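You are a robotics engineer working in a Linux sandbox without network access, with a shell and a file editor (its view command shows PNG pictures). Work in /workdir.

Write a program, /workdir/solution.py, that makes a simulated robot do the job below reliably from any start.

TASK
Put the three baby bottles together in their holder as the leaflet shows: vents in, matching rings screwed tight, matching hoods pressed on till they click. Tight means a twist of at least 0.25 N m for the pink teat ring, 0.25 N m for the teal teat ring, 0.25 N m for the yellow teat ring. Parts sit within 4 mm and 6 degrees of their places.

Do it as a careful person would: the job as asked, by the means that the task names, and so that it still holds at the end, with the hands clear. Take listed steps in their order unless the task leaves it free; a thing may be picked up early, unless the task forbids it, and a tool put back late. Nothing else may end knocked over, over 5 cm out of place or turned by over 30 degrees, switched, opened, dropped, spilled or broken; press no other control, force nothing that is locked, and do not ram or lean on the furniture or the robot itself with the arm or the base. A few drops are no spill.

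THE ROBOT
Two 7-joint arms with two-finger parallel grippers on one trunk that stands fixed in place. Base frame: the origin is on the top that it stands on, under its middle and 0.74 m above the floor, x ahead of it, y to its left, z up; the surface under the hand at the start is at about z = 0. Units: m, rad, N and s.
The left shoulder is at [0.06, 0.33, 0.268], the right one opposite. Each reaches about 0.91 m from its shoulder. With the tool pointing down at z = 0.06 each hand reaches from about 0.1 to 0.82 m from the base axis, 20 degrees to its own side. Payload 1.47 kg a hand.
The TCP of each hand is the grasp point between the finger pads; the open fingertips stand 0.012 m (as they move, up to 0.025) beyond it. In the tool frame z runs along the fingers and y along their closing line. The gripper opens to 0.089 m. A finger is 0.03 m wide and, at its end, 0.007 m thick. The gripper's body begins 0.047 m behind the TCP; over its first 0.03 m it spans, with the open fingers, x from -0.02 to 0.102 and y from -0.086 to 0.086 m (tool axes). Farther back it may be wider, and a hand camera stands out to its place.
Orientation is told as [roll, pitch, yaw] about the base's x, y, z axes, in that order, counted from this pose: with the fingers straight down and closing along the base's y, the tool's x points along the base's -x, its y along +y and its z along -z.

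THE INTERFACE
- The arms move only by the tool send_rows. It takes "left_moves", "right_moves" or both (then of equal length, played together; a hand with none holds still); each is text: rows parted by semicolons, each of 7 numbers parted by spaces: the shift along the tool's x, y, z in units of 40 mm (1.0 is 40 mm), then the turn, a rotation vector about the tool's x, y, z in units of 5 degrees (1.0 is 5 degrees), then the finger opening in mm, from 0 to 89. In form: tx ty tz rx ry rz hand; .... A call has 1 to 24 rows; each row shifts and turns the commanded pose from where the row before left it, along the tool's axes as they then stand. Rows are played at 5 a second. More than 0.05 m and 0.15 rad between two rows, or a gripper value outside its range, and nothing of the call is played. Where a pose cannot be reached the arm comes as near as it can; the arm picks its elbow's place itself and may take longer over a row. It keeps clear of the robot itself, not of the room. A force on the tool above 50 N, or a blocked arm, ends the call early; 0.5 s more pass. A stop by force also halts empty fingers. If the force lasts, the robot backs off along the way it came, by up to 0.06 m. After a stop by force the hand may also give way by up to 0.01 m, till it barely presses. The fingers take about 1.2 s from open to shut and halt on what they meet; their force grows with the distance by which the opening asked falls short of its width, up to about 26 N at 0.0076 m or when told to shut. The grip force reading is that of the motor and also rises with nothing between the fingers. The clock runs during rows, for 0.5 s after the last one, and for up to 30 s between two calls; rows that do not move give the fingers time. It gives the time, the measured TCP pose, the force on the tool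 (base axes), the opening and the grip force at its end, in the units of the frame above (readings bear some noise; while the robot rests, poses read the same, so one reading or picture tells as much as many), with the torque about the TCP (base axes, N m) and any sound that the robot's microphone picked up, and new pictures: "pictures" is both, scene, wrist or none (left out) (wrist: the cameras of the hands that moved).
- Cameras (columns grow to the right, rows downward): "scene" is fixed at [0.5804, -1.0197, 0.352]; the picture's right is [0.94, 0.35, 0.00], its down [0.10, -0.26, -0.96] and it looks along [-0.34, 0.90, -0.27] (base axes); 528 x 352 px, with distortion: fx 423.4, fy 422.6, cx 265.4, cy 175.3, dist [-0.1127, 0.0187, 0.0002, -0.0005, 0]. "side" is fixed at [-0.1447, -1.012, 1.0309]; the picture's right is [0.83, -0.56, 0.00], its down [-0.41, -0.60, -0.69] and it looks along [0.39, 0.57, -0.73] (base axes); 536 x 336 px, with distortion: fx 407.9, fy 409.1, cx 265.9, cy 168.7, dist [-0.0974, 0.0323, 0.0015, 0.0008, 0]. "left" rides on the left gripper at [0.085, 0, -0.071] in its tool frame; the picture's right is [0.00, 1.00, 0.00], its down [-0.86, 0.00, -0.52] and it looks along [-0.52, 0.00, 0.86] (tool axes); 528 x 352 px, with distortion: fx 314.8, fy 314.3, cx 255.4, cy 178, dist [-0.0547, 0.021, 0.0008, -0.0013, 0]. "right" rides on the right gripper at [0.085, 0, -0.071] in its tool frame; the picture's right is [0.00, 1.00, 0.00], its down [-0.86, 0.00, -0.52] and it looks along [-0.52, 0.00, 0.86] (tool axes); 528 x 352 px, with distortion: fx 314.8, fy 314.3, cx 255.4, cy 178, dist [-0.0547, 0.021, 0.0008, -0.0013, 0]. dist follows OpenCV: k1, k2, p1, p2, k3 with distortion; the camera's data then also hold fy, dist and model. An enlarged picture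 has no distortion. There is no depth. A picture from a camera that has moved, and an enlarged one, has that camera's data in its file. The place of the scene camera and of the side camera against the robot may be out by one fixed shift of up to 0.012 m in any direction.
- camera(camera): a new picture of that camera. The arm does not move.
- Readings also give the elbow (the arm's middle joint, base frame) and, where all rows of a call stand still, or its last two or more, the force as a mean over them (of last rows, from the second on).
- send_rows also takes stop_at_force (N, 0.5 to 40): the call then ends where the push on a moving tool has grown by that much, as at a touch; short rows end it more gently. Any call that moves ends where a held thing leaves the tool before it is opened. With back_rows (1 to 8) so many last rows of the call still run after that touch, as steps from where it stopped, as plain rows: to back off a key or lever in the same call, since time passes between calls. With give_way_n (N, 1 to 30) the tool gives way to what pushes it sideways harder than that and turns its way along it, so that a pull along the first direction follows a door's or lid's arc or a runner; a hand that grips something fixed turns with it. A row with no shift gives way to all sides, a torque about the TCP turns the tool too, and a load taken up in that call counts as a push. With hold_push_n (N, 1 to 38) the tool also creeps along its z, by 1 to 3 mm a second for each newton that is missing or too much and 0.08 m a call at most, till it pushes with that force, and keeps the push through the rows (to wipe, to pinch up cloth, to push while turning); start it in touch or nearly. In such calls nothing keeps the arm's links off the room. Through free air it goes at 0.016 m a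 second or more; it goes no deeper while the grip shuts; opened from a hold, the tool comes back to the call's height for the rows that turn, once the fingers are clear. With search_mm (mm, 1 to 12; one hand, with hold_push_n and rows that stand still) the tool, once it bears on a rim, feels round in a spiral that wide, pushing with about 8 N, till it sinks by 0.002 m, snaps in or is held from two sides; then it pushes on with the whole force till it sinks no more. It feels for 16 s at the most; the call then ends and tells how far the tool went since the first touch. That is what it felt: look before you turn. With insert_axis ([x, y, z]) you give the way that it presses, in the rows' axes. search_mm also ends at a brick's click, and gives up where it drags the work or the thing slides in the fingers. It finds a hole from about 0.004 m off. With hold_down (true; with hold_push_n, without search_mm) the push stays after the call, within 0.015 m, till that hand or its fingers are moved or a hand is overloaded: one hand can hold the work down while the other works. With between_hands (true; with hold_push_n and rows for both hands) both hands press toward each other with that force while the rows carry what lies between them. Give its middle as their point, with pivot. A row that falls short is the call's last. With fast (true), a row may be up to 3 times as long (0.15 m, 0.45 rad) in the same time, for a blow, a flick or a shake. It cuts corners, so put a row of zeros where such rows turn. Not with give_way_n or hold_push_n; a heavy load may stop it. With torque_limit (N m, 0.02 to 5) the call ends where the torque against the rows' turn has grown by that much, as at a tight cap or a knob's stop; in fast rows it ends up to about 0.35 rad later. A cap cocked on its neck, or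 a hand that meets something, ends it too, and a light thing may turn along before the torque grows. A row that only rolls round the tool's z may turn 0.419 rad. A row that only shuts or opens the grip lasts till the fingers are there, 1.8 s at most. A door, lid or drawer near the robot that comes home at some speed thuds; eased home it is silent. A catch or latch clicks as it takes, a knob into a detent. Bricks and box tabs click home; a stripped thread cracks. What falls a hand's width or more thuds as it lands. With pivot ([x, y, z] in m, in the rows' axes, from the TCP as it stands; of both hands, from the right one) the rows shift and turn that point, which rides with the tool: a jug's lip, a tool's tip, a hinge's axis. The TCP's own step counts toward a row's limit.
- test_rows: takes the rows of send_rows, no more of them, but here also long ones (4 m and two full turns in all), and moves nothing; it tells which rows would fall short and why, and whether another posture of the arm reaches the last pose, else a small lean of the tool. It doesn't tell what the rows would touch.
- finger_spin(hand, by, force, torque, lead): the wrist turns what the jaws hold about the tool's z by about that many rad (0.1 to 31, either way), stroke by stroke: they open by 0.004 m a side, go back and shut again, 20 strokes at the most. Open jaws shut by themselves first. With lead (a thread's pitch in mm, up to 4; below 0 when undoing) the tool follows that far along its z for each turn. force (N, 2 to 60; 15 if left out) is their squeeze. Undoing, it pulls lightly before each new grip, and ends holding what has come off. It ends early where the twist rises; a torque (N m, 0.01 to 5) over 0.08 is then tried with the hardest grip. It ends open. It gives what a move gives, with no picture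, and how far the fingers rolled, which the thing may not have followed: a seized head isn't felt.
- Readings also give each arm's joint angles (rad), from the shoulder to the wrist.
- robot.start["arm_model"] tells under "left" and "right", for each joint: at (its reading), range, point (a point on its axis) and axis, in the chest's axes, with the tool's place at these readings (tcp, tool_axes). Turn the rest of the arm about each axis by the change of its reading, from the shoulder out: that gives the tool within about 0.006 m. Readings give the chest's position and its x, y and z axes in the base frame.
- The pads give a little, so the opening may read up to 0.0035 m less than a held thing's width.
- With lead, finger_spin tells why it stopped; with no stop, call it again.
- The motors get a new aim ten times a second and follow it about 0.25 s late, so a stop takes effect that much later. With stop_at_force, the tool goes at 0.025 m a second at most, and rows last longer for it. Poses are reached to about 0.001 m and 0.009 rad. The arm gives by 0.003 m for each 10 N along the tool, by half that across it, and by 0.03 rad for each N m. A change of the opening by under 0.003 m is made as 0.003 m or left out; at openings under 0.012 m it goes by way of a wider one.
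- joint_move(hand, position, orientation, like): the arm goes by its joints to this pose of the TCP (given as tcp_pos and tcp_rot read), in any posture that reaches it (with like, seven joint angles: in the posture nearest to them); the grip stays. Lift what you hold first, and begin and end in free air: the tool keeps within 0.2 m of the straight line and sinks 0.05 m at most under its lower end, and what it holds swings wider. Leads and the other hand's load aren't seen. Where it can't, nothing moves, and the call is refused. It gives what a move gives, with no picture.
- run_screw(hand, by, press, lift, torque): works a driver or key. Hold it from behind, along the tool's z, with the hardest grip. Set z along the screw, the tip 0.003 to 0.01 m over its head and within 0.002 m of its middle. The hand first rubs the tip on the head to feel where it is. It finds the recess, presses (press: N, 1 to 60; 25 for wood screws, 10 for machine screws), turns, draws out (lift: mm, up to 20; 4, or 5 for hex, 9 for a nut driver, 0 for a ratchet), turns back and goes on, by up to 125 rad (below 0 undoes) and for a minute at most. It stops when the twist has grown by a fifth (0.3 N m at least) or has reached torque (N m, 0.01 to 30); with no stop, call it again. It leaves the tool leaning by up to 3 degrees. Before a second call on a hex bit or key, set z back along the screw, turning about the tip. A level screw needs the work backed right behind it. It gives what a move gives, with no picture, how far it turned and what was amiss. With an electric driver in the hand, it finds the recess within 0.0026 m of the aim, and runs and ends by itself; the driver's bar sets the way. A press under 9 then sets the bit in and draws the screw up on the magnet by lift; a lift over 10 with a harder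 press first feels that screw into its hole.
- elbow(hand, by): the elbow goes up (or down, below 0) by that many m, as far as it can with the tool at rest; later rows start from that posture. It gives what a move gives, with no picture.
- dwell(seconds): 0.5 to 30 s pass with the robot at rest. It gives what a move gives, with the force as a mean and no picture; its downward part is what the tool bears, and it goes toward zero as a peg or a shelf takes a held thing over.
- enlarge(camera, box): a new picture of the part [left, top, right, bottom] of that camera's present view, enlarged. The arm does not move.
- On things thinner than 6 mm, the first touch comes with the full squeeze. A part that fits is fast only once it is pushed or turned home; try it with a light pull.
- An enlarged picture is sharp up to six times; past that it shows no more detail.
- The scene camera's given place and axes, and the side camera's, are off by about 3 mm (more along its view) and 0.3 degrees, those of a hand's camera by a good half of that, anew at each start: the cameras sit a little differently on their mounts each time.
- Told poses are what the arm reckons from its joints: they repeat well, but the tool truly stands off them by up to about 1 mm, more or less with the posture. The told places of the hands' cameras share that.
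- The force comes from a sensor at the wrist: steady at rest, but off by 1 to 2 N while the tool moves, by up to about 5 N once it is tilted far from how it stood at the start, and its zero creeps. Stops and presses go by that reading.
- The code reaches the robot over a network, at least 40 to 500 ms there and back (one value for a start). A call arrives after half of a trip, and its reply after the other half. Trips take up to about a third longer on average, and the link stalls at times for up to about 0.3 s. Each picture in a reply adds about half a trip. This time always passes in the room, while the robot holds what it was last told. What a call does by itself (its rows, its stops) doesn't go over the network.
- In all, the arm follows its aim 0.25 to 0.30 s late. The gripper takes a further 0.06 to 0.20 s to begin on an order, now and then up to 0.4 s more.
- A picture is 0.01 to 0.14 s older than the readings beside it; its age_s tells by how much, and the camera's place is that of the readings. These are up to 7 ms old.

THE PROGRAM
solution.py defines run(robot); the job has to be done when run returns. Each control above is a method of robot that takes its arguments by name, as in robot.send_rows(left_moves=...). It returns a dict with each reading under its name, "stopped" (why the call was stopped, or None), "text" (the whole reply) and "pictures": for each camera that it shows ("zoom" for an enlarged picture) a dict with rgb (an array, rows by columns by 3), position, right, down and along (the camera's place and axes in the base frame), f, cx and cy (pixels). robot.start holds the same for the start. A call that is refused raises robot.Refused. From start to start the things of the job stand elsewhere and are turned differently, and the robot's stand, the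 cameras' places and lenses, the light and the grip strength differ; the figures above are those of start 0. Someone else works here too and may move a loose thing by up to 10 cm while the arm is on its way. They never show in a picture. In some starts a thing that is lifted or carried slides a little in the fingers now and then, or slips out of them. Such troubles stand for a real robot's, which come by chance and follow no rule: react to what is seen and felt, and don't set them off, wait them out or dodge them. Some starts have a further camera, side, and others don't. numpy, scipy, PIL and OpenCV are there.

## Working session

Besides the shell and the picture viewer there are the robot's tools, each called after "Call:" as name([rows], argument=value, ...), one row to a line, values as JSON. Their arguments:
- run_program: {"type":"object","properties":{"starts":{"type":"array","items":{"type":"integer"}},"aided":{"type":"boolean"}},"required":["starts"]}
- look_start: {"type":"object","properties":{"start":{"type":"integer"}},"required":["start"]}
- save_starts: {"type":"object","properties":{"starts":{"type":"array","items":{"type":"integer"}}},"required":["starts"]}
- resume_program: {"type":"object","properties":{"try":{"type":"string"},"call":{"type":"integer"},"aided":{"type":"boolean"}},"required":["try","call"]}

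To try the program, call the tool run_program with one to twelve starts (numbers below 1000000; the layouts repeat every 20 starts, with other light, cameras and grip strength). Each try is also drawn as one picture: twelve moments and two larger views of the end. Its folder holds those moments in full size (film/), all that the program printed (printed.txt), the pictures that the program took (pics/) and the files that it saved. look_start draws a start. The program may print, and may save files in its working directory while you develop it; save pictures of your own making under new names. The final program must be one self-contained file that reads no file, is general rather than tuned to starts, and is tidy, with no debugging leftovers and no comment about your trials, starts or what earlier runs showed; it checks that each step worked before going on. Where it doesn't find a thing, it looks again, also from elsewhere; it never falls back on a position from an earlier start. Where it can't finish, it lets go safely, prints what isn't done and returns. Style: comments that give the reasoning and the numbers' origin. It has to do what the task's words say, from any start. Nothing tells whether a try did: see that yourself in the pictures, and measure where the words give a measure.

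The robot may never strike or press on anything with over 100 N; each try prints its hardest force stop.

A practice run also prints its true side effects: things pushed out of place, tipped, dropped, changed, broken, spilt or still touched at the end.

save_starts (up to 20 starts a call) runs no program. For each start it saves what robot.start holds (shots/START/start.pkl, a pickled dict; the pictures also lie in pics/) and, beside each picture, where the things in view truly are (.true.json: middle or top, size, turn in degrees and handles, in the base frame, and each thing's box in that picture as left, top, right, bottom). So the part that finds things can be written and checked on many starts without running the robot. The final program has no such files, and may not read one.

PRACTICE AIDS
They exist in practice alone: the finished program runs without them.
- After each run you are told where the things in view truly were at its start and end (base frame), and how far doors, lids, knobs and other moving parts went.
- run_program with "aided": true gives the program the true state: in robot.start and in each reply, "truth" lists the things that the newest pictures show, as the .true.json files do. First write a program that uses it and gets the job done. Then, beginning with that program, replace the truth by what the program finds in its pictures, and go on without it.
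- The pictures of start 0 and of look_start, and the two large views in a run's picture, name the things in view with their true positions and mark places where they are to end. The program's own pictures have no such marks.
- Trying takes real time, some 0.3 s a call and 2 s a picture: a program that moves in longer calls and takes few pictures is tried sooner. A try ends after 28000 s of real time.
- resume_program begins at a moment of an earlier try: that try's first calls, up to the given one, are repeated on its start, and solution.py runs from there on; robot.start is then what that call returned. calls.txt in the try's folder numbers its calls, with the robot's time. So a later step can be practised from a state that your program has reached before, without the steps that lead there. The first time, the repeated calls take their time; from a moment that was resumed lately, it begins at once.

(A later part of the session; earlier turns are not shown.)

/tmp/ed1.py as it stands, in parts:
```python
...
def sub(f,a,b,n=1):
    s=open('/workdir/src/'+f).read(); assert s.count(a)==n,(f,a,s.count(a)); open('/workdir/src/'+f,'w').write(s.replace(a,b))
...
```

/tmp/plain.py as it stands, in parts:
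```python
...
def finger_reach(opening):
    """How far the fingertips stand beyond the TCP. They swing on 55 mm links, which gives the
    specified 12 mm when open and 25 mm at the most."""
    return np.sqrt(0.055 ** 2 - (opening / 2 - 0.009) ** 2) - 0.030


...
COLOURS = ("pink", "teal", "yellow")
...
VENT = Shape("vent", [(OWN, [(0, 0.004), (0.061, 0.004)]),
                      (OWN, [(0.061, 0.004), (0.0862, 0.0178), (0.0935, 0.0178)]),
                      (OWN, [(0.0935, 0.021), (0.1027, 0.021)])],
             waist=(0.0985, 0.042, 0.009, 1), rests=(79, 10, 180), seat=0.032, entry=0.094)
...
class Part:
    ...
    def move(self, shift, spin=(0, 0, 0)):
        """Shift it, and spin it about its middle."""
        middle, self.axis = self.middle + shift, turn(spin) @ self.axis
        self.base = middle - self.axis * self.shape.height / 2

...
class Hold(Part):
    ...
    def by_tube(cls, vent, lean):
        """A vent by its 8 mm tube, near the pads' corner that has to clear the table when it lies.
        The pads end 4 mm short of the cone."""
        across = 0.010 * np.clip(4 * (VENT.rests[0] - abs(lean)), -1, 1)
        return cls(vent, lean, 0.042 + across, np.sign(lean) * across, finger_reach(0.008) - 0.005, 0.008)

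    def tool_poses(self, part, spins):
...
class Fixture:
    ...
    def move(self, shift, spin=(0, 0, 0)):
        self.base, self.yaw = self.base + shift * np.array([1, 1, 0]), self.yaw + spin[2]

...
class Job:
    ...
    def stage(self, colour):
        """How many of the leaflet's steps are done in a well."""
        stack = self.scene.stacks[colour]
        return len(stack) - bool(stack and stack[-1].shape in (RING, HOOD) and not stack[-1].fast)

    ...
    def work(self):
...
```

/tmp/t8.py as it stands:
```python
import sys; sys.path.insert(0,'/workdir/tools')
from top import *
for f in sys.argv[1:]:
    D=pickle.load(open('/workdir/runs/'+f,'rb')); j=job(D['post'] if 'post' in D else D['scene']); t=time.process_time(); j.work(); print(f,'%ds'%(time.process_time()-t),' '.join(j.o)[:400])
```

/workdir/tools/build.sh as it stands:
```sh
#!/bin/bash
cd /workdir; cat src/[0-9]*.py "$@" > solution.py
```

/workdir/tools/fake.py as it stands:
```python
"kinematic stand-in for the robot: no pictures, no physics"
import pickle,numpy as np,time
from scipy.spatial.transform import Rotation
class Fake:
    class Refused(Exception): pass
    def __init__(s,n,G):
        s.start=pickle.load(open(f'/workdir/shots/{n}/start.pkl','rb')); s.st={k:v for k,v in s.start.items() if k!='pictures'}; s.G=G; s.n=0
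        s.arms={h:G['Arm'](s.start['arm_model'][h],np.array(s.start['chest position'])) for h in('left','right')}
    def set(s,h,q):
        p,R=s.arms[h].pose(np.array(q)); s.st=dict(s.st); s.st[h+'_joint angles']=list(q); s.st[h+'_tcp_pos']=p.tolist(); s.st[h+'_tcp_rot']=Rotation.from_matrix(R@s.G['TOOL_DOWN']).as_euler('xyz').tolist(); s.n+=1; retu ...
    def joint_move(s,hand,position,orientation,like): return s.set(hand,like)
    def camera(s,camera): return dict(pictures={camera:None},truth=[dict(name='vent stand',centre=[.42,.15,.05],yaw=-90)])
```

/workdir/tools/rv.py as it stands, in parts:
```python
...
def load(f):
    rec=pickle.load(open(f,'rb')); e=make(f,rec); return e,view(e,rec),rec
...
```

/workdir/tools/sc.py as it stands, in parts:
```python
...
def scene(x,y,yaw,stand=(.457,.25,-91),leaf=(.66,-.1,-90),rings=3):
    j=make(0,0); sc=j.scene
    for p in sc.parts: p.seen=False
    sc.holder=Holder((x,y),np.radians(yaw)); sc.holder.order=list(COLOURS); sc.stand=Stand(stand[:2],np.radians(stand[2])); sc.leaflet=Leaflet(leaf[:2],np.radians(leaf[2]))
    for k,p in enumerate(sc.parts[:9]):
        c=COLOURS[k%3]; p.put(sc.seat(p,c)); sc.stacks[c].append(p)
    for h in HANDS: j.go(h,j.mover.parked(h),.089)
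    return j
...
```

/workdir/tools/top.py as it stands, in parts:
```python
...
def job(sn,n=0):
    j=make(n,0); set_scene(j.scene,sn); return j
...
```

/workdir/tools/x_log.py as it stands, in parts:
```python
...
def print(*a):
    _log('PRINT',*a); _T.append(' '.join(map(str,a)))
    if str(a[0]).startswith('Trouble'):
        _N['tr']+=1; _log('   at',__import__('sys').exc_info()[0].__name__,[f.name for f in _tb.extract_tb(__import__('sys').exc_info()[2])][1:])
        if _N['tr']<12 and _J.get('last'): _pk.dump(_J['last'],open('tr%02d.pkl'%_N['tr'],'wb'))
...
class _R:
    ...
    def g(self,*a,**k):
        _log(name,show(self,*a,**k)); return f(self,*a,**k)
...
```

```bash
cd /workdir; cat src/80_job.py
```

```text
# ----------------------------------------------------------------------------- the job


class Job:
    """Works through the leaflet's steps: bottles into their wells, vents, teat rings, hoods.
    Each step is chosen from the scene as it is then believed to be, so that after any trouble
    it is enough to back out and look."""

    PATIENCE = 8  # troubles in a row at one well before it is left as it is
    TIGHT = 0.35  # N m: the 0.25 asked, 0.05 that the thread takes to run, and 0.05 for the sensor's error
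    PITCH = 0.004 / (2 * np.pi)  # m that a ring sinks for each rad

    def __init__(self, robot):
        self.scene = Scene()
        self.mover = Mover(robot, self.scene)
        self.eyes = Eyes(self.mover)
        self.exits = []  # for each hand that is in among the things: (hand, opening, corners of its way out)
        self.troubles = Counter()  # by well
        self.well = None  # the one being worked on
        self.doubt = True  # does the table have to be surveyed?
        # A refused call, or a picture on which the geometry breaks down, is met like any other trouble.
        self.mishaps = Trouble, robot.Refused, ValueError, IndexError, cv2.error

    # --- what to do next

    def stage(self, colour):
        """How many of the leaflet's steps are done in a well."""
        stack = self.scene.stacks[colour]
        return len(stack) - bool(stack and stack[-1].shape in (RING, HOOD) and not stack[-1].fast)

    def due(self):
        wells = [colour for colour in COLOURS if self.stage(colour) < len(SHAPES) and self.troubles[colour] < self.PATIENCE]
        return [colour for colour in wells if self.stage(colour) == min(map(self.stage, wells))]

    def work(self):
        checked = False
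        for _ in range(150):  # some 35 steps are needed
            try:
                self.withdraw()
                if self.doubt and not any(self.mover.load.values()):
                    self.eyes.survey()
                    self.doubt, checked = False, True
                if self.due():
                    checked = False
                    self.step()
                elif checked or any(self.mover.load.values()):
                    return
                else:
                    self.doubt = True  # a last look over it all
            except self.mishaps as trouble:
                print(f"Trouble: {trouble}.")
                self.doubt = self.doubt or not isinstance(trouble, Replan)
                self.troubles.update([self.well] if self.well else COLOURS)
                self.well = None
                if min(self.troubles[colour] for colour in COLOURS) > self.PATIENCE:
                    return

    def step(self):
        scene, wells = self.scene, self.due()
        planner = Planner(self.mover, whim=0.5 * max(max(self.troubles[colour] for colour in wells) - 1, 0))
        for hand in HANDS:
            if self.mover.load[hand]:
                return self.deliver(planner, hand, wells)
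        for self.well in wells:
            stack = scene.stacks[self.well]
            if len(stack) > self.stage(self.well):
                plan, act = (planner.screwing, self.screw) if stack[-1].shape is RING else (planner.pressing, self.click)
                ways = plan(stack)
                if not ways:
                    return self.make_room(planner, stack[-1])
                act(ways, stack[-1])
                stack[-1].fast, self.troubles[self.well] = True, 0
                return
        tasks = [(part, colour) for part in scene.loose() for colour in wells if part.seen and scene.fits(part, colour)]
        if not tasks:
            raise Trouble(f"a part for the {self.well} bottle is missing")
        for plan, act in ((planner.direct, self.pick), (planner.detour, self.pick), (planner.detour_by_tube, self.pick),
                          (planner.pushing, self.push)):
            for part, self.well in tasks:
                ways = plan(part, scene.seat(part, self.well), scene.under(self.well))
                if ways:
                    return act(ways)
        self.make_room(planner, tasks[-1][0])

    def make_room(self, planner, work):
        ways = planner.clearing(work)
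        if not ways:
            raise Trouble(f"the {work} can't be reached")
        self.pick(ways)

    def deliver(self, planner, hand, wells):
        """Take a held part to its seat; or to the table, if this hold won't do or keeps failing, or
        if the hand is needed for a survey."""
        scene, hold, seat, under = self.scene, self.mover.load[hand], None, ()
        hold.tries += 1
        for self.well in (colour for colour in wells if scene.fits(hold.part, colour)):
            seat, under = scene.seat(hold.part, self.well), scene.under(self.well)
            ways = not self.doubt and hold.tries <= 3 and planner.carrying(hand, hold, seat, under)
            if ways:
                return self.put(ways, self.well)
        self.put(planner.laying(hand, hold, seat, under))
        self.troubles.update([self.well])

    def finish(self):
        """Lay down what is held, take the arms away, and tell what is left."""
        mover = self.mover
        for hand in 2 * HANDS:
            try:
                self.withdraw()
                if mover.load[hand]:
                    self.put(Planner(mover).laying(hand, mover.load[hand]))
                mover.park(hand)
            except self.mishaps as trouble:
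                print(f"Trouble: {trouble}.")
        steps = ("bottle in its well", "vent in", "teat ring screwed tight", "hood clicked on")
        left = [f"{colour}: {', '.join(steps[self.stage(colour):])}" for colour in COLOURS if self.stage(colour) < len(steps)]
        print("Not done: " + "; ".join(left) + "." if left else "All three bottles are put together.")

    # --- getting in and out

    def reach(self, ways, loaded=False):
        """Travel to the start of the first of these ways to which there is a route."""
        for way in (ways or [])[:6]:
            self.mover.use(way.hand)
            if not loaded:
                self.mover.grip(way.hand, way.opening)
            if self.mover.travel(way.hand, way.q_lifted if loaded else way.q[-1]):
                return way
        raise Trouble("there is no clear way")

    def approach(self, way, colour=None):
        """From its hover, bring an empty hand to a loose part, or to the stack in a well. It looks
        twice on the way, since things may have been moved. Gives the tool's pose there."""
        mover, hand, part, p, R = self.mover, way.hand, way.hold.part, way.p, way.R
        self.exits.append((hand, way.opening, p + way.back))
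        for offset in way.back[::-1]:
            mover.slide(hand, p + offset, R)
            self.look(hand, part.middle, colour, None if colour else part)
            p, R = self.corrected(way, part)
        mover.slide(hand, p - 0.06 * R[:, 2], R)
        self.exits[-1] = hand, way.opening, p + way.back
        mover.slide(hand, p, stop_at_force=5)
        return p, R

    def look(self, hand, point, colour=None, part=None):
        """Take a close look at a well or at a loose part, and at what stands round it."""
        view = self.eyes.close_view(hand, point)
        if part and not self.eyes.shows([view], part):
            raise Trouble(f"the {part} is not where it was")
        if colour and self.eyes.well_shows(view, colour) is False:
            raise Trouble(f"the {self.scene.under(colour)[-1]} is not in its place")
        if self.troubles[self.well] < 3:  # what has outlasted several surveys is a trick of the light
            self.eyes.check_round(view, point)

    @staticmethod
    def corrected(way, part):
        """The tool's pose for a part as it is now known, if the plan's clearances still hold there."""
        p, R = way.hold.tool_pose(part, way.R)
        if norm(p - way.p) > 0.007 or norm(turn_between(R, way.R)) > 0.1:
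            raise Replan(f"the {part} is a little off")
        return p, R

    def withdraw(self):
        """Take the hands out of tight places as they came, the last one in first."""
        mover = self.mover
        self.check_loads()
        while self.exits:
            hand, opening, corners = self.exits.pop()
            if opening and abs(mover.asked[hand] - opening) > 0.001:
                mover.grip(hand, opening)
            for corner in corners:
                for _ in range(2):  # a part that slips out stops the move
                    if corner[2] < mover.pose(hand)[0][2] - 0.002 or not mover.rows(hand, corner):
                        break
        self.check_loads()

    def check_loads(self):
        """The fingers shut further once a part has slipped out."""
        for hand, hold in self.mover.load.items():
            if hold and self.mover.opening(hand) < 0.6 * hold.width:
                hold.part.base, self.mover.load[hand] = self.mover.pose(hand)[0], None
                raise Trouble(f"the {hold.part} has slipped out")

    # --- taking and putting

    def close_on(self, hand, hold):
        self.mover.grip(hand, 0)
        # The pads give up to 3.5 mm, and a hood's thin wall as much again.
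        if not 0.85 * hold.width - 0.003 < self.mover.opening(hand) < hold.width + 0.003:
            raise Trouble(f"the fingers have missed the {hold.part}")

    def pick(self, ways):
        way = self.reach(ways)
        p = self.approach(way)[0]
        self.close_on(way.hand, way.hold)
        self.mover.load[way.hand], way.hold.part.seen = way.hold, False
        self.exits[-1] = way.hand, None, [p + step for step in way.lift[1:]]
        self.withdraw()

    def push(self, ways):
        way = self.reach(ways)
        p, part = self.approach(way)[0], way.hold.part
        self.mover.rows(way.hand, p + way.lift[1], stop_at_force=4)
        shift = (self.mover.pose(way.hand)[0] - p) * [1, 1, 0]
        self.exits[-1] = way.hand, None, [p + shift + step - way.lift[1] for step in way.lift[2:]]
        part.base = part.base + shift - 0.01 * unit(shift)
        self.doubt = True  # it may have rolled
        self.troubles.update([self.well])

    def put(self, ways, colour=None):
        """Set the held part into a well, or on the table. It may have slid in the fingers, so it is
        measured with its place in one picture from above, and again just before they meet."""
        scene, mover = self.scene, self.mover
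        way = self.reach(ways, loaded=True)
        hand, hold, part, p, R = way.hand, way.hold, way.hold.part, way.p, way.R
        hanging = colour and part.shape is VENT
        self.exits.append((hand, None, [p + step for step in way.lift[1:]]))
        above = UP * (0.012 + (part.shape.entry if colour else 0.01))
        for offset in (way.lift[-1], above):
            mover.slide(hand, p + offset, R)
            self.check_loads()
            self.look(hand, way.part.middle, colour)
            seat = scene.seat(part, colour) if colour else way.part
            goal = Planner.over_rim(hold, seat) if hanging else seat
            p, R = self.corrected(way, goal)
        mover.slide(hand, p + above, R)
        free = mover.force(hand)[2]
        mover.rows(hand, p - UP * (0 if hanging else 0.004), stop_at_force=3)
        if colour and not hanging:
            self.work_in(hand, free, p[2], ring=part.shape is RING)
        self.check_loads()
        now = hold.carried(*mover.pose(hand))
        if colour and (now.base[2] > goal.base[2] + 0.004 or norm(now.base - goal.base) > 0.012):
            raise Replan(f"the {part} does not go down")
        mover.press(hand, 0.5, free, deepest=np.inf)
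        self.exits[-1] = hand, way.opening, mover.pose(hand)[0] + way.back
        mover.load[hand] = None
        part.put(seat)
        if colour:
            scene.stacks[colour].append(part)
        self.withdraw()
        self.look(hand, seat.middle, colour, None if colour else part)
        if colour:
            self.troubles[colour] = 0

    def work_in(self, hand, free, height, ring):
        """A part that is a millimetre or two off catches on the rim. A light push slides it in, well
        short of the 20 N at which it would slide in the fingers; failing that, it feels round."""
        mover = self.mover
        if ring or mover.pose(hand)[0][2] > height + 0.002:
            mover.press(hand, 11, free, deepest=height - 0.004)
        if mover.pose(hand)[0][2] > height + 0.0035:
            mover.rows(hand, hold_push_n=10, search_mm=4, insert_axis=(-UP @ mover.aim[hand][1]).tolist())

    # --- fastening

    def screw(self, plans, ring):
        """One hand holds the bottle while the other turns the ring, stroke by stroke."""
        mover = self.mover
        way, stroke, steady = self.take_places(plans)
        self.approach(steady, ring.colour)
        self.close_on(steady.hand, steady.hold)
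        hand, (p, R) = way.hand, self.approach(way, ring.colour)
        turned, start = 0.0, ring.base[2]
        # The thread has 1.4 turns, and up to one more may pass before it takes.
        for _ in range(int(6 * np.pi / stroke) + 3):
            free, zero = mover.force(hand)[2], self.twist(hand, ring)
            self.close_on(hand, way.hold)
            mover.press(hand, 5, free, deepest=p[2] - 0.008)
            angle, tight = self.turn_ring(hand, ring, stroke, zero)
            turned += angle
            ring.base[2] = RING_HOME if tight else max(start - self.PITCH * turned, RING_HOME)
            if tight:
                return self.withdraw()
            mover.grip(hand, way.opening)
            p = way.hold.tool_pose(ring, R)[0]
            back = arc(p, R, ring.base, np.linspace(angle, 0, int(abs(angle) / 0.12) + 2))
            if mover.trace(hand, list(zip(*back)), stop_at_force=8):
                raise Trouble(f"the {hand} hand has met something by the {ring}")
            if norm(mover.pose(hand)[0] - p) > 0.002:
                mover.slide(hand, p, R)
        raise Trouble(f"the {ring} does not tighten")

    def take_places(self, plans):
        """Bring both hands to their hovers. The arm that goes first may bar the other's way."""
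        mover = self.mover
        for _, way, stroke, steady in plans[:8]:
            for first, second in ((way, steady), (steady, way)):
                mover.use(first.hand)
                mover.grip(first.hand, first.opening)
                mover.grip(second.hand, second.opening)
                if mover.travel(first.hand, first.q[-1]) and mover.travel(second.hand, second.q[-1]):
                    return way, stroke, steady
        raise Trouble("there is no room to screw the ring on")

    def twist(self, hand, ring):
        """The torque on the tool about a ring's axis, against screwing it on."""
        lever = self.mover.pose(hand)[0] - ring.base
        return self.mover.state[hand + "_torque"][2] + np.cross(lever, self.mover.force(hand))[2]

    def swing(self, hand, ring, angle, **options):
        """Swing the tool clockwise about a ring, sinking with the thread. Gives how far it went."""
        mover = self.mover
        before, angles = mover.pose(hand)[1], np.linspace(0, angle, int(angle / 0.1) + 2)[1:]
        p, R = arc(*mover.aim[hand], ring.base, angles)
        stopped = mover.trace(hand, list(zip(p - UP * self.PITCH * angles[:, None], R)), **options)
        if (stopped and "torque" not in stopped) or mover.opening(hand) < RING.waist[1] - 0.004:
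            raise Trouble(f"the grip on the {ring} is lost")
        return -(before @ turn_between(before, mover.pose(hand)[1]))[2]

    def turn_ring(self, hand, ring, stroke, zero):
        """One stroke; gives how far it went and whether the ring is tight. Once the ring is down, the
        twist grows by 0.08 N m for each 0.1 rad, which is as far as a stop overruns, so the last of it
        is done in small steps. A stop also slackens the arm: the twist tells only after such a step."""
        turned, easy, firm = 0.0, 1, 0
        while turned < stroke - 0.03:
            if easy > 1:
                angle, easy = self.swing(hand, ring, stroke - turned, torque_limit=0.08), 0
            else:
                angle, twist = self.swing(hand, ring, 0.035), self.twist(hand, ring) - zero
                easy, firm = easy + 1 if twist < 0.11 else 0, firm + (twist > self.TIGHT - 0.06)
                if twist >= self.TIGHT or firm > 6:  # over many readings, the sensor's error evens out
                    return turned + angle, True
            turned += angle
            if angle < 0.005:  # the arm is at the end of its reach
                break
        return turned, False

    def click(self, ways, hood):
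        """Press a hood down with the shut fingertips, a few newtons at a time, till it is heard."""
        mover, way = self.mover, self.reach(ways)
        hand, p = way.hand, self.approach(way, hood.colour)[0]
        free, mover.heard = mover.force(hand)[2], ""
        if not mover.rows(hand, p - 0.012 * UP, stop_at_force=3):
            raise Trouble(f"the {hood} is not to be felt")
        for newtons in range(12, 39, 4):  # push fits take up to 30 N
            mover.press(hand, newtons, free, deepest=p[2] - 0.012)
            if "snap" in mover.heard or "click" in mover.heard:
                return self.withdraw()
        raise Trouble(f"the {hood} does not click")


def run(robot):
    job = Job(robot)
    job.work()
    job.finish()
```

```bash
cd /workdir; python3 - <<'E'
import sys; sys.path.insert(0,'/tmp')
from ed1 import sub
sub('30_things.py','''        The pads end 4 mm short of the cone."""
        across = 0.010 * np.clip(4 * (VENT.rests[0] - abs(lean)), -1, 1)
        return cls(vent, lean, 0.042 + across, np.sign(lean) * across, finger_reach(0.008) - 0.005, 0.008)
''','''        The pads end 4 mm short of the cone, unless that slants away beyond the fingertips."""
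        across = 0.010 * np.clip(4 * (VENT.rests[0] - abs(lean)), -1, 1)
        z = 0.042 + across if abs(lean) < np.radians(100) else 0.045
        return cls(vent, lean, z, np.sign(lean) * across, finger_reach(0.008) - 0.005, 0.008)
''')
E
tools/build.sh; cp solution.py /tmp/plain.py; cat tools/top.py; OMP_NUM_THREADS=1 timeout 560 python3 /tmp/t8.py 033_start23/sv02.pkl 032_start19/sv02.pkl
```

```text
"plan view of a scene, and a kinematic job from a logged scene"
import sys; sys.path.insert(0,'/workdir/tools'); sys.path.insert(0,'/tmp')
from pl import *
import pickle
np.set_printoptions(precision=3,suppress=True,linewidth=200)
def set_scene(sc,sn):
    for p,(b,a,s,r,f) in zip(sc.parts,sn['parts']): p.base,p.axis,p.seen,p.resting,p.fast=b.copy(),a.copy(),s,r,f
    sc.holder,sc.stand,sc.leaflet=[x and K(*x) for x,K in zip(sn['fix'],(Holder,Stand,Leaflet))]
    if sc.holder: sc.holder.order=sn['order']
    sc.stacks={c:[sc.parts[i] for i in s] for c,s in sn['stacks'].items()}
def job(sn,n=0):
    j=make(n,0); set_scene(j.scene,sn); return j
COL={5:0,2:(170,170,170),3:(220,220,220),6:(255,100,160),7:(0,200,180),8:(255,210,0),9:(80,150,255)}
def top(sc,K=600):
    im=np.full((int(.95*K),int(1.4*K),3),(60,110,60),np.uint8); px=lambda P:np.column_stack([(.7-P[:,1])*K,(.8-P[:,0])*K])
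    for t in sorted(sc.things()+[sc.mast],key=lambda t:isinstance(t,Part)):
        for look,P in t.pieces()[:2 if t is sc.mast else 9]:
            h=cv2.convexHull(px(P).astype(np.int32)); cv2.fillConvexPoly(im,h,COL[look]); cv2.polylines(im,[h],True,(0,0,0))
    for y in(.33,-.33): cv2.circle(im,tuple(px(np.array([[.06,y,0]]))[0].astype(int).tolist()),int(.06*K),(255,255,255),-1)
    return im
def save(ims,n=2):
    while len(ims)%n: ims.append(ims[0]*0)
    cv2.imwrite('/workdir/out/top.png',np.vstack([np.hstack(ims[i:i+n]) for i in range(0,len(ims),n)])[...,::-1])
033_start23/sv02.pkl 63s v:R-110/0.6 >TABLER-110/0.5 v:R-72/0.5 >R-72/1.7 t:L0/0.3 >L0/0.0 S2.00 t:R0/0.1 >R0/0.1 S2.00 t:R-30/0.4 >R-30/0.4 S2.00 h:L0/0.1 >L0/0.1 h:R0/0.1 >R0/0.1 h:R-15/0.3 >R-15/0.2
032_start19/sv02.pkl 58s PUSHL-72/1.5 v:L-87/1.1 >TABLEL-87/0.4 v:R-72/0.4 >R-72/2.1 t:R0/0.1 >R0/0.1 S2.00 t:R0/0.1 >R0/0.0 S2.00 t:L-15/0.2 >L-15/0.2 S2.00 h:R-15/0.7 >R-15/0.1 h:R0/0.3 >R0/0.1 h:R0/0.1 >R0/0.1
```

```bash
cd /workdir; cat tools/pl.py; cat tools/x_log.py
```

```text
"offline test of Job.step on random layouts (kinematics only): pl.py first last [drop probability]"
import sys,time,shutil,importlib,os; sys.path.insert(0,'/workdir/tools'); sys.path.insert(0,'/tmp')
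import plain as S
from plain import *
from fake import Fake
class F(Fake):
    def send_rows(s,**a):
        h='left' if 'left_moves' in a else 'right'; s.st=dict(s.st); s.st[h+'_opening']=float(a[h+'_moves'].split()[-1])/1e3; return s.st
def free(sc,part,gap):
    sp=part.spheres(); feet=np.array([[.06,.33,0],[.06,-.33,0]])
    return (sc.distance(sp[:,:3],[part])-sp[:,3]).min()>gap and (norm((sp[:,None,:3]-feet)[...,:2])-sp[:,3:]).min()>.075+gap
def layout(sc,g):
    sc.leaflet=Leaflet((g.uniform(.56,.70),g.uniform(-.24,.14)),np.radians(g.uniform(-96,-84)))
    while 1:
        sc.holder=sc.stand=None
        h=Holder((g.uniform(.13,.39),g.uniform(-.2,.15)),np.radians(g.choice([90,-90])+g.normal()*6 if g.random()<.5 else g.uniform(-180,180)))
        st=Stand((g.uniform(.31,.47),g.uniform(.1,.4)),np.radians(g.uniform(-107,-82)))
        P=np.vstack([p for _,p in h.pieces()]+[h.to_world([[x,y,.01] for x in(-.06,0,.06) for y in(-.04,.04)])])
        if sc.distance(P).min()>.04 and st.distance(P).min()>.04 and sc.distance(np.vstack([p for _,p in st.pieces()])).min()>.03 and norm((P[:,None]-[[.06,.33,0],[.06,-.33,0]])[...,:2]).min()>.12: break
    sc.holder,sc.stand=h,st; h.order=list(COLOURS)
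    for p in sc.parts:
        box={BOTTLE:(.03,.49,-.19,.55),VENT:(.11,.56,-.17,.57)}.get(p.shape,(.07,.58,-.58,.05))
        while 1:
            c=p.rested(p.shape.rests[0],g.uniform(0,7),np.array([g.uniform(*box[:2]),g.uniform(*box[2:]),0]))
            if free(sc,c,.025): p.put(c); break
class J(Job):
    def go(s,h,q,op): s.mover.robot.set(h,q); s.mover.robot.st[h+'_opening']=s.mover.asked[h]=op; s.mover.state=s.mover.robot.st; s.mover.aim[h]=s.mover.pose(h)
    def note(s,k,w): s.o.append('%s%s%d/%.1f'%(k,w.hand[0].upper(),round(np.degrees(w.hold.lean)),w.cost))
    def pick(s,ways):
        w=s.reach(ways); s.note(w.hold.shape.name[0]+':',w); s.go(w.hand,w.q_lifted,w.hold.width); part=w.hold.part; part.seen=False
        if s.g.random()<s.drop:
            for _ in range(999):
                c=part.rested(s.g.choice([r for r in part.shape.rests if not(part.shape is VENT and r<.5)]),s.g.uniform(0,7),(part.middle+(s.scene.holder.base-part.middle)*s.g.random()+s.g.normal(size=3)*.07)*[1,1,0])
                if free(s.scene,c,-.001) and c.middle[0]>-.05: part.put(c); s.o.append('DROP%d%s'%(np.degrees(c.tilt),c.middle[:2].round(2))); s.troubles.update([s.well]); return
        s.mover.load[w.hand]=w.hold
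    def push(s,ways):
        w=s.reach(ways); s.note('PUSH',w); s.go(w.hand,w.q_lifted,w.opening); w.hold.part.base=w.hold.part.base+w.lift[-1]*[1,1,0]; s.troubles.update([s.well])
    def put(s,ways,colour=None):
        w=s.reach(ways,True); s.note('>' if colour else '>TABLE',w); s.mover.load[w.hand]=None; s.go(w.hand,w.q[-1],w.opening); p=w.hold.part
        p.put(s.scene.seat(p,colour) if colour else w.part)
        if colour: s.scene.stacks[colour].append(p); s.troubles[colour]=0
    def screw(s,plans,ring):
        w,L,st=s.take_places(plans); s.o.append('S%.2f'%L); ring.base[2]=RING_HOME
    def click(s,ways,hood): s.reach(ways)
    def make_room(s,pl,w): s.o.append('ROOM(%s)'%w); Job.make_room(s,pl,w)
def make(n,drop):
    j=J(F(n%20,vars(S))); j.mover.robot.st['stopped']=None; j.g=np.random.default_rng(n); j.drop=drop; layout(j.scene,j.g); j.eyes.survey=lambda:None; j.o=[]; j.mishaps=Trouble
    S.print=lambda *a:j.o.append('!'+a[0][9:]); return j
if __name__=='__main__':
  for n in range(int(sys.argv[1]),int(sys.argv[2])):
    j=make(n,float(sys.argv[3])); t=time.process_time(); j.work(); h=j.scene.holder
    print(n,'OK' if all(j.stage(c)==4 for c in COLOURS) else 'FAIL','%ds'%(time.process_time()-t),h.base[:2].round(2),round(np.degrees(h.yaw)),' '.join(j.o),flush=True)


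# ---- development logging (not part of the final program)
import time as _time, pickle as _pk, traceback as _tb, builtins as _bi
np.set_printoptions(precision=4,suppress=True,linewidth=220)
_L=open('log.txt','w'); _J={}; _N=Counter(); _T=[]
def _log(*a):
    m=_J.get('job'); _bi.print('%6.1f %5.0f #%d'%(m.mover.state['t'] if m else 0,_time.process_time(),_N['calls']),*a,file=_L,flush=True)
def print(*a):
    _log('PRINT',*a); _T.append(' '.join(map(str,a)))
    if str(a[0]).startswith('Trouble'):
        _N['tr']+=1; _log('   at',__import__('sys').exc_info()[0].__name__,[f.name for f in _tb.extract_tb(__import__('sys').exc_info()[2])][1:])
        if _N['tr']<12 and _J.get('last'): _pk.dump(_J['last'],open('tr%02d.pkl'%_N['tr'],'wb'))
def _snap(sc): return dict(parts=[(p.base.copy(),p.axis.copy(),p.seen,p.resting,p.fast) for p in sc.parts],fix=[x and (x.base.copy(),x.yaw) for x in(sc.holder,sc.stand,sc.leaflet)],order=sc.holder and sc.holder.order,stacks={c:[sc.parts.index(p) for p in s] for c,s in sc.stacks.items()})
_NAME={'bottle':'%s bottle','vent':'vent tube%.0s','teat ring':'%s teat ring','hood':'%s bottle hood'}
def _err(part,truth):
    T=[t for t in truth or() if t['name']==(_NAME[part.shape.name]%part.colour if isinstance(part,Part) else 'bottle holder')]
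    if not T: return '?'
    if not isinstance(part,Part): return '%s dyaw %.1f'%(((part.base-T[0]['centre'])*1e3).round(1)[:2],(np.degrees(part.yaw)-T[0]['yaw']+90)%180-90)
    t=min(T,key=lambda t:norm(part.middle-t['centre'])); return '%s tilt %.0f/%.0f'%(((part.middle-t['centre'])*1e3).round(1),np.degrees(part.tilt),t['tilt'])
class _R:
    def __init__(s,r): s.r=r; s.start=r.start; s.Refused=r.Refused
    def __getattr__(s,n):
        def f(**a):
            _N['calls']+=1; q0=n=='joint_move' and _J['job'].mover.joints(a['hand'])
            if _J['job'].mover.state['t']>TMAX or _N['tr']>TRMAX: raise RuntimeError('dev limit')
            try: d=getattr(s.r,n)(**a)
            except s.Refused as e: _log('  REFUSED',n,str(e)[:150],a.get('hand'),np.round(q0,2),np.round(a.get('like',0),2),'other',_J['job'].mover.joints(other(a.get('hand'))).round(2)); raise
            if n=='camera': _J['pic']=d; _N['pics']+=1
            elif n=='send_rows':
                h='left' if 'left_moves' in a else 'right'
                _log('    rows',h[0],a[h+'_moves'].count(';')+1,{k:v for k,v in a.items() if 'moves' not in k and k!='insert_axis'} or '',d[h+'_tcp_pos'],'F',d[h+'_wrist_force'],'Tz',d[h+'_torque'][2],'op',d[h+'_opening'],(d['stopped'] or '')[:140],d.get('heard') or '')
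            elif n=='joint_move':
                e=np.abs(np.array(d[a['hand']+'_joint angles'])-a['like']).max()
                if e>.3 or d['stopped'] or d.get('heard'): _log('    JM',a['hand'],'off %.2f'%e,d['stopped'],d.get('heard'),q0.round(2),np.round(a['like'],2),np.round(d[a['hand']+'_joint angles'],2),'other',_J['job'].mover.joints(other(a['hand'])).round(2))
            return d
        return f
def _wrap(cls,name,show):
    f=getattr(cls,name)
    def g(self,*a,**k):
        _log(name,show(self,*a,**k)); return f(self,*a,**k)
    setattr(cls,name,g)
def _w(w): return w and '%s %s lean %.0f cost %.1f at %s'%(w.hand,w.hold.part,np.degrees(w.hold.lean),w.cost,w.p)
for _n in('pick','push','put'): _wrap(Job,_n,lambda s,w,c=None:'%s %s'%(_w(w and w[0]),c or ''))
for _n in('screw','click'): _wrap(Job,_n,lambda s,p,st:st)
_wrap(Job,'make_room',lambda s,p,w:w)
_wrap(Job,'approach',lambda s,w,c=None:_w(w))
_survey=Eyes.survey
def _sv(self):
    _log('survey'); _J['views']=[]; pre=_snap(self.scene)
    try: _survey(self)
    finally:
        V,_J['views']=_J['views'],None; _N['sv']+=1; truth=[t for v in V for t in v['reply'].get('truth') or()]
        if 1<_N['sv']<5 or any(not p.seen for p in self.scene.parts) and _N['sv']<7: _pk.dump(dict(views=V,pre=pre,post=_snap(self.scene)),open('sv%02d.pkl'%_N['sv'],'wb'))
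        _log('  surveyed',len(V),'unseen',[str(p) for p in self.scene.parts if not p.seen],{c:len(s) for c,s in self.scene.stacks.items()},self.scene.holder and self.scene.holder.order)
        if truth: _log('  err',_err(self.scene.holder,truth),[_err(p,truth) for p in self.scene.parts if p.seen])
Eyes.survey=_sv
_ml=Eyes.measure_load
def _m(v,h,p,R):
    b=_ml(v,h,p,R); _J['sup']=edge_support([v],b); return b
Eyes.measure_load=staticmethod(_m)
_view=Eyes.view
def _vw(self,hand,depth=2.0):
    h=self.mover.load[hand]; before=h and (h.base.copy(),h.axis.copy()); sn=_snap(self.scene)
    v=_view(self,hand,depth); _J['view']=v
    rec=dict(hand=hand,depth=depth,reply=_J['pic'],state={k:x for k,x in self.mover.state.items() if k!='pictures'},mounts={k:m.copy() for k,m in self.mounts.items()},scene=sn,load=h and (self.scene.parts.index(h.part),h.lean,h.z,h.width,*before))
    if _J.get('views') is not None: _J['views'].append(rec)
    else:
        _J['last']=rec
        if KEEP: _N['kept']+=1; _pk.dump(rec,open('v%03d.pkl'%_N['kept'],'wb'))
    if h: _log('   load',h.part,'moved',((h.at(h.z)-before[0]-h.z*before[1])*1e3).round(1),'%.1f deg'%np.degrees(angle_between(h.axis,before[1])),'sup %.2f'%_J['sup'],'err',_err(h.carried(*self.mover.pose(hand)),_J['pic'].get('truth')))
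    return v
Eyes.view=_vw
_look=Job.look
def _lk(self,hand,point,colour=None,part=None):
    t=part or (self.scene.stacks[colour][-1] if colour and self.scene.stacks[colour] else self.scene.holder if colour else None); b=t and t.middle.copy()
    try: _look(self,hand,point,colour,part)
    finally:
        v=_J['view']
        if t: _log('   look',_N['kept'],t,'moved',((t.middle-b)*1e3).round(1),'ev %.2f/%.2f'%evidence([v],t),'edge %d/%d'%edge_counts([v],t,self.scene.things()),'err',_err(t,_J['pic'].get('truth')))
Job.look=_lk
KEEP=False; TMAX=1500; TRMAX=12
def run(robot):
    if 'arm_model' not in robot.start: robot.start['arm_model']=MODEL0
    job=_J['job']=Job(_R(robot))
    try: job.work(); job.finish()
    except Exception: _log(_tb.format_exc()); _T.append(_tb.format_exc()[-100:])
    _bi.print('t=%.0f cpu=%.0f calls=%d pics=%d'%(job.mover.state['t'],_time.process_time(),_N['calls'],_N['pics']),' | '.join(x.replace('Trouble: ','')[:110] for x in _T)[-900:])
```

```bash
cd /workdir; cat > /tmp/t10.py <<'E'
import sys,glob; sys.path.insert(0,'/workdir/tools')
from top import *
F={}
for f in sorted(glob.glob('/workdir/runs/03*_start*/v001.pkl')):
    F[int(f.split('start')[1].split('/')[0])%20]=f
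for seed in range(int(sys.argv[1]),int(sys.argv[2])):
  for L,f in sorted(F.items()):
    D=pickle.load(open(f,'rb')); j=job(D['scene'],L); g=np.random.default_rng(seed*100+L)
    for t in j.scene.parts: t.move(g.normal(size=3)*[.001,.001,0],[0,0,g.normal()*.02])
    j.scene.holder.move(g.normal(size=3)*.0007,[0,0,g.normal()*.005])
    t=time.process_time(); j.work(); print(seed,L,'OK' if all(j.stage(c)==4 for c in COLOURS) else 'FAIL','%ds'%(time.process_time()-t),' '.join(j.o),flush=True)
E
OMP_NUM_THREADS=1 nohup python3 /tmp/t10.py 0 3 > /tmp/t10.txt 2>&1 &
cat /tmp/keep.py; tools/build.sh tools/x_log.py /tmp/keep.py; df -h /workdir | tail -1; du -sh runs
```

```text
KEEP=True; TMAX=2200; TRMAX=8
/dev/vda        252G  6.9G   75G   9% /
4.7G	runs
```

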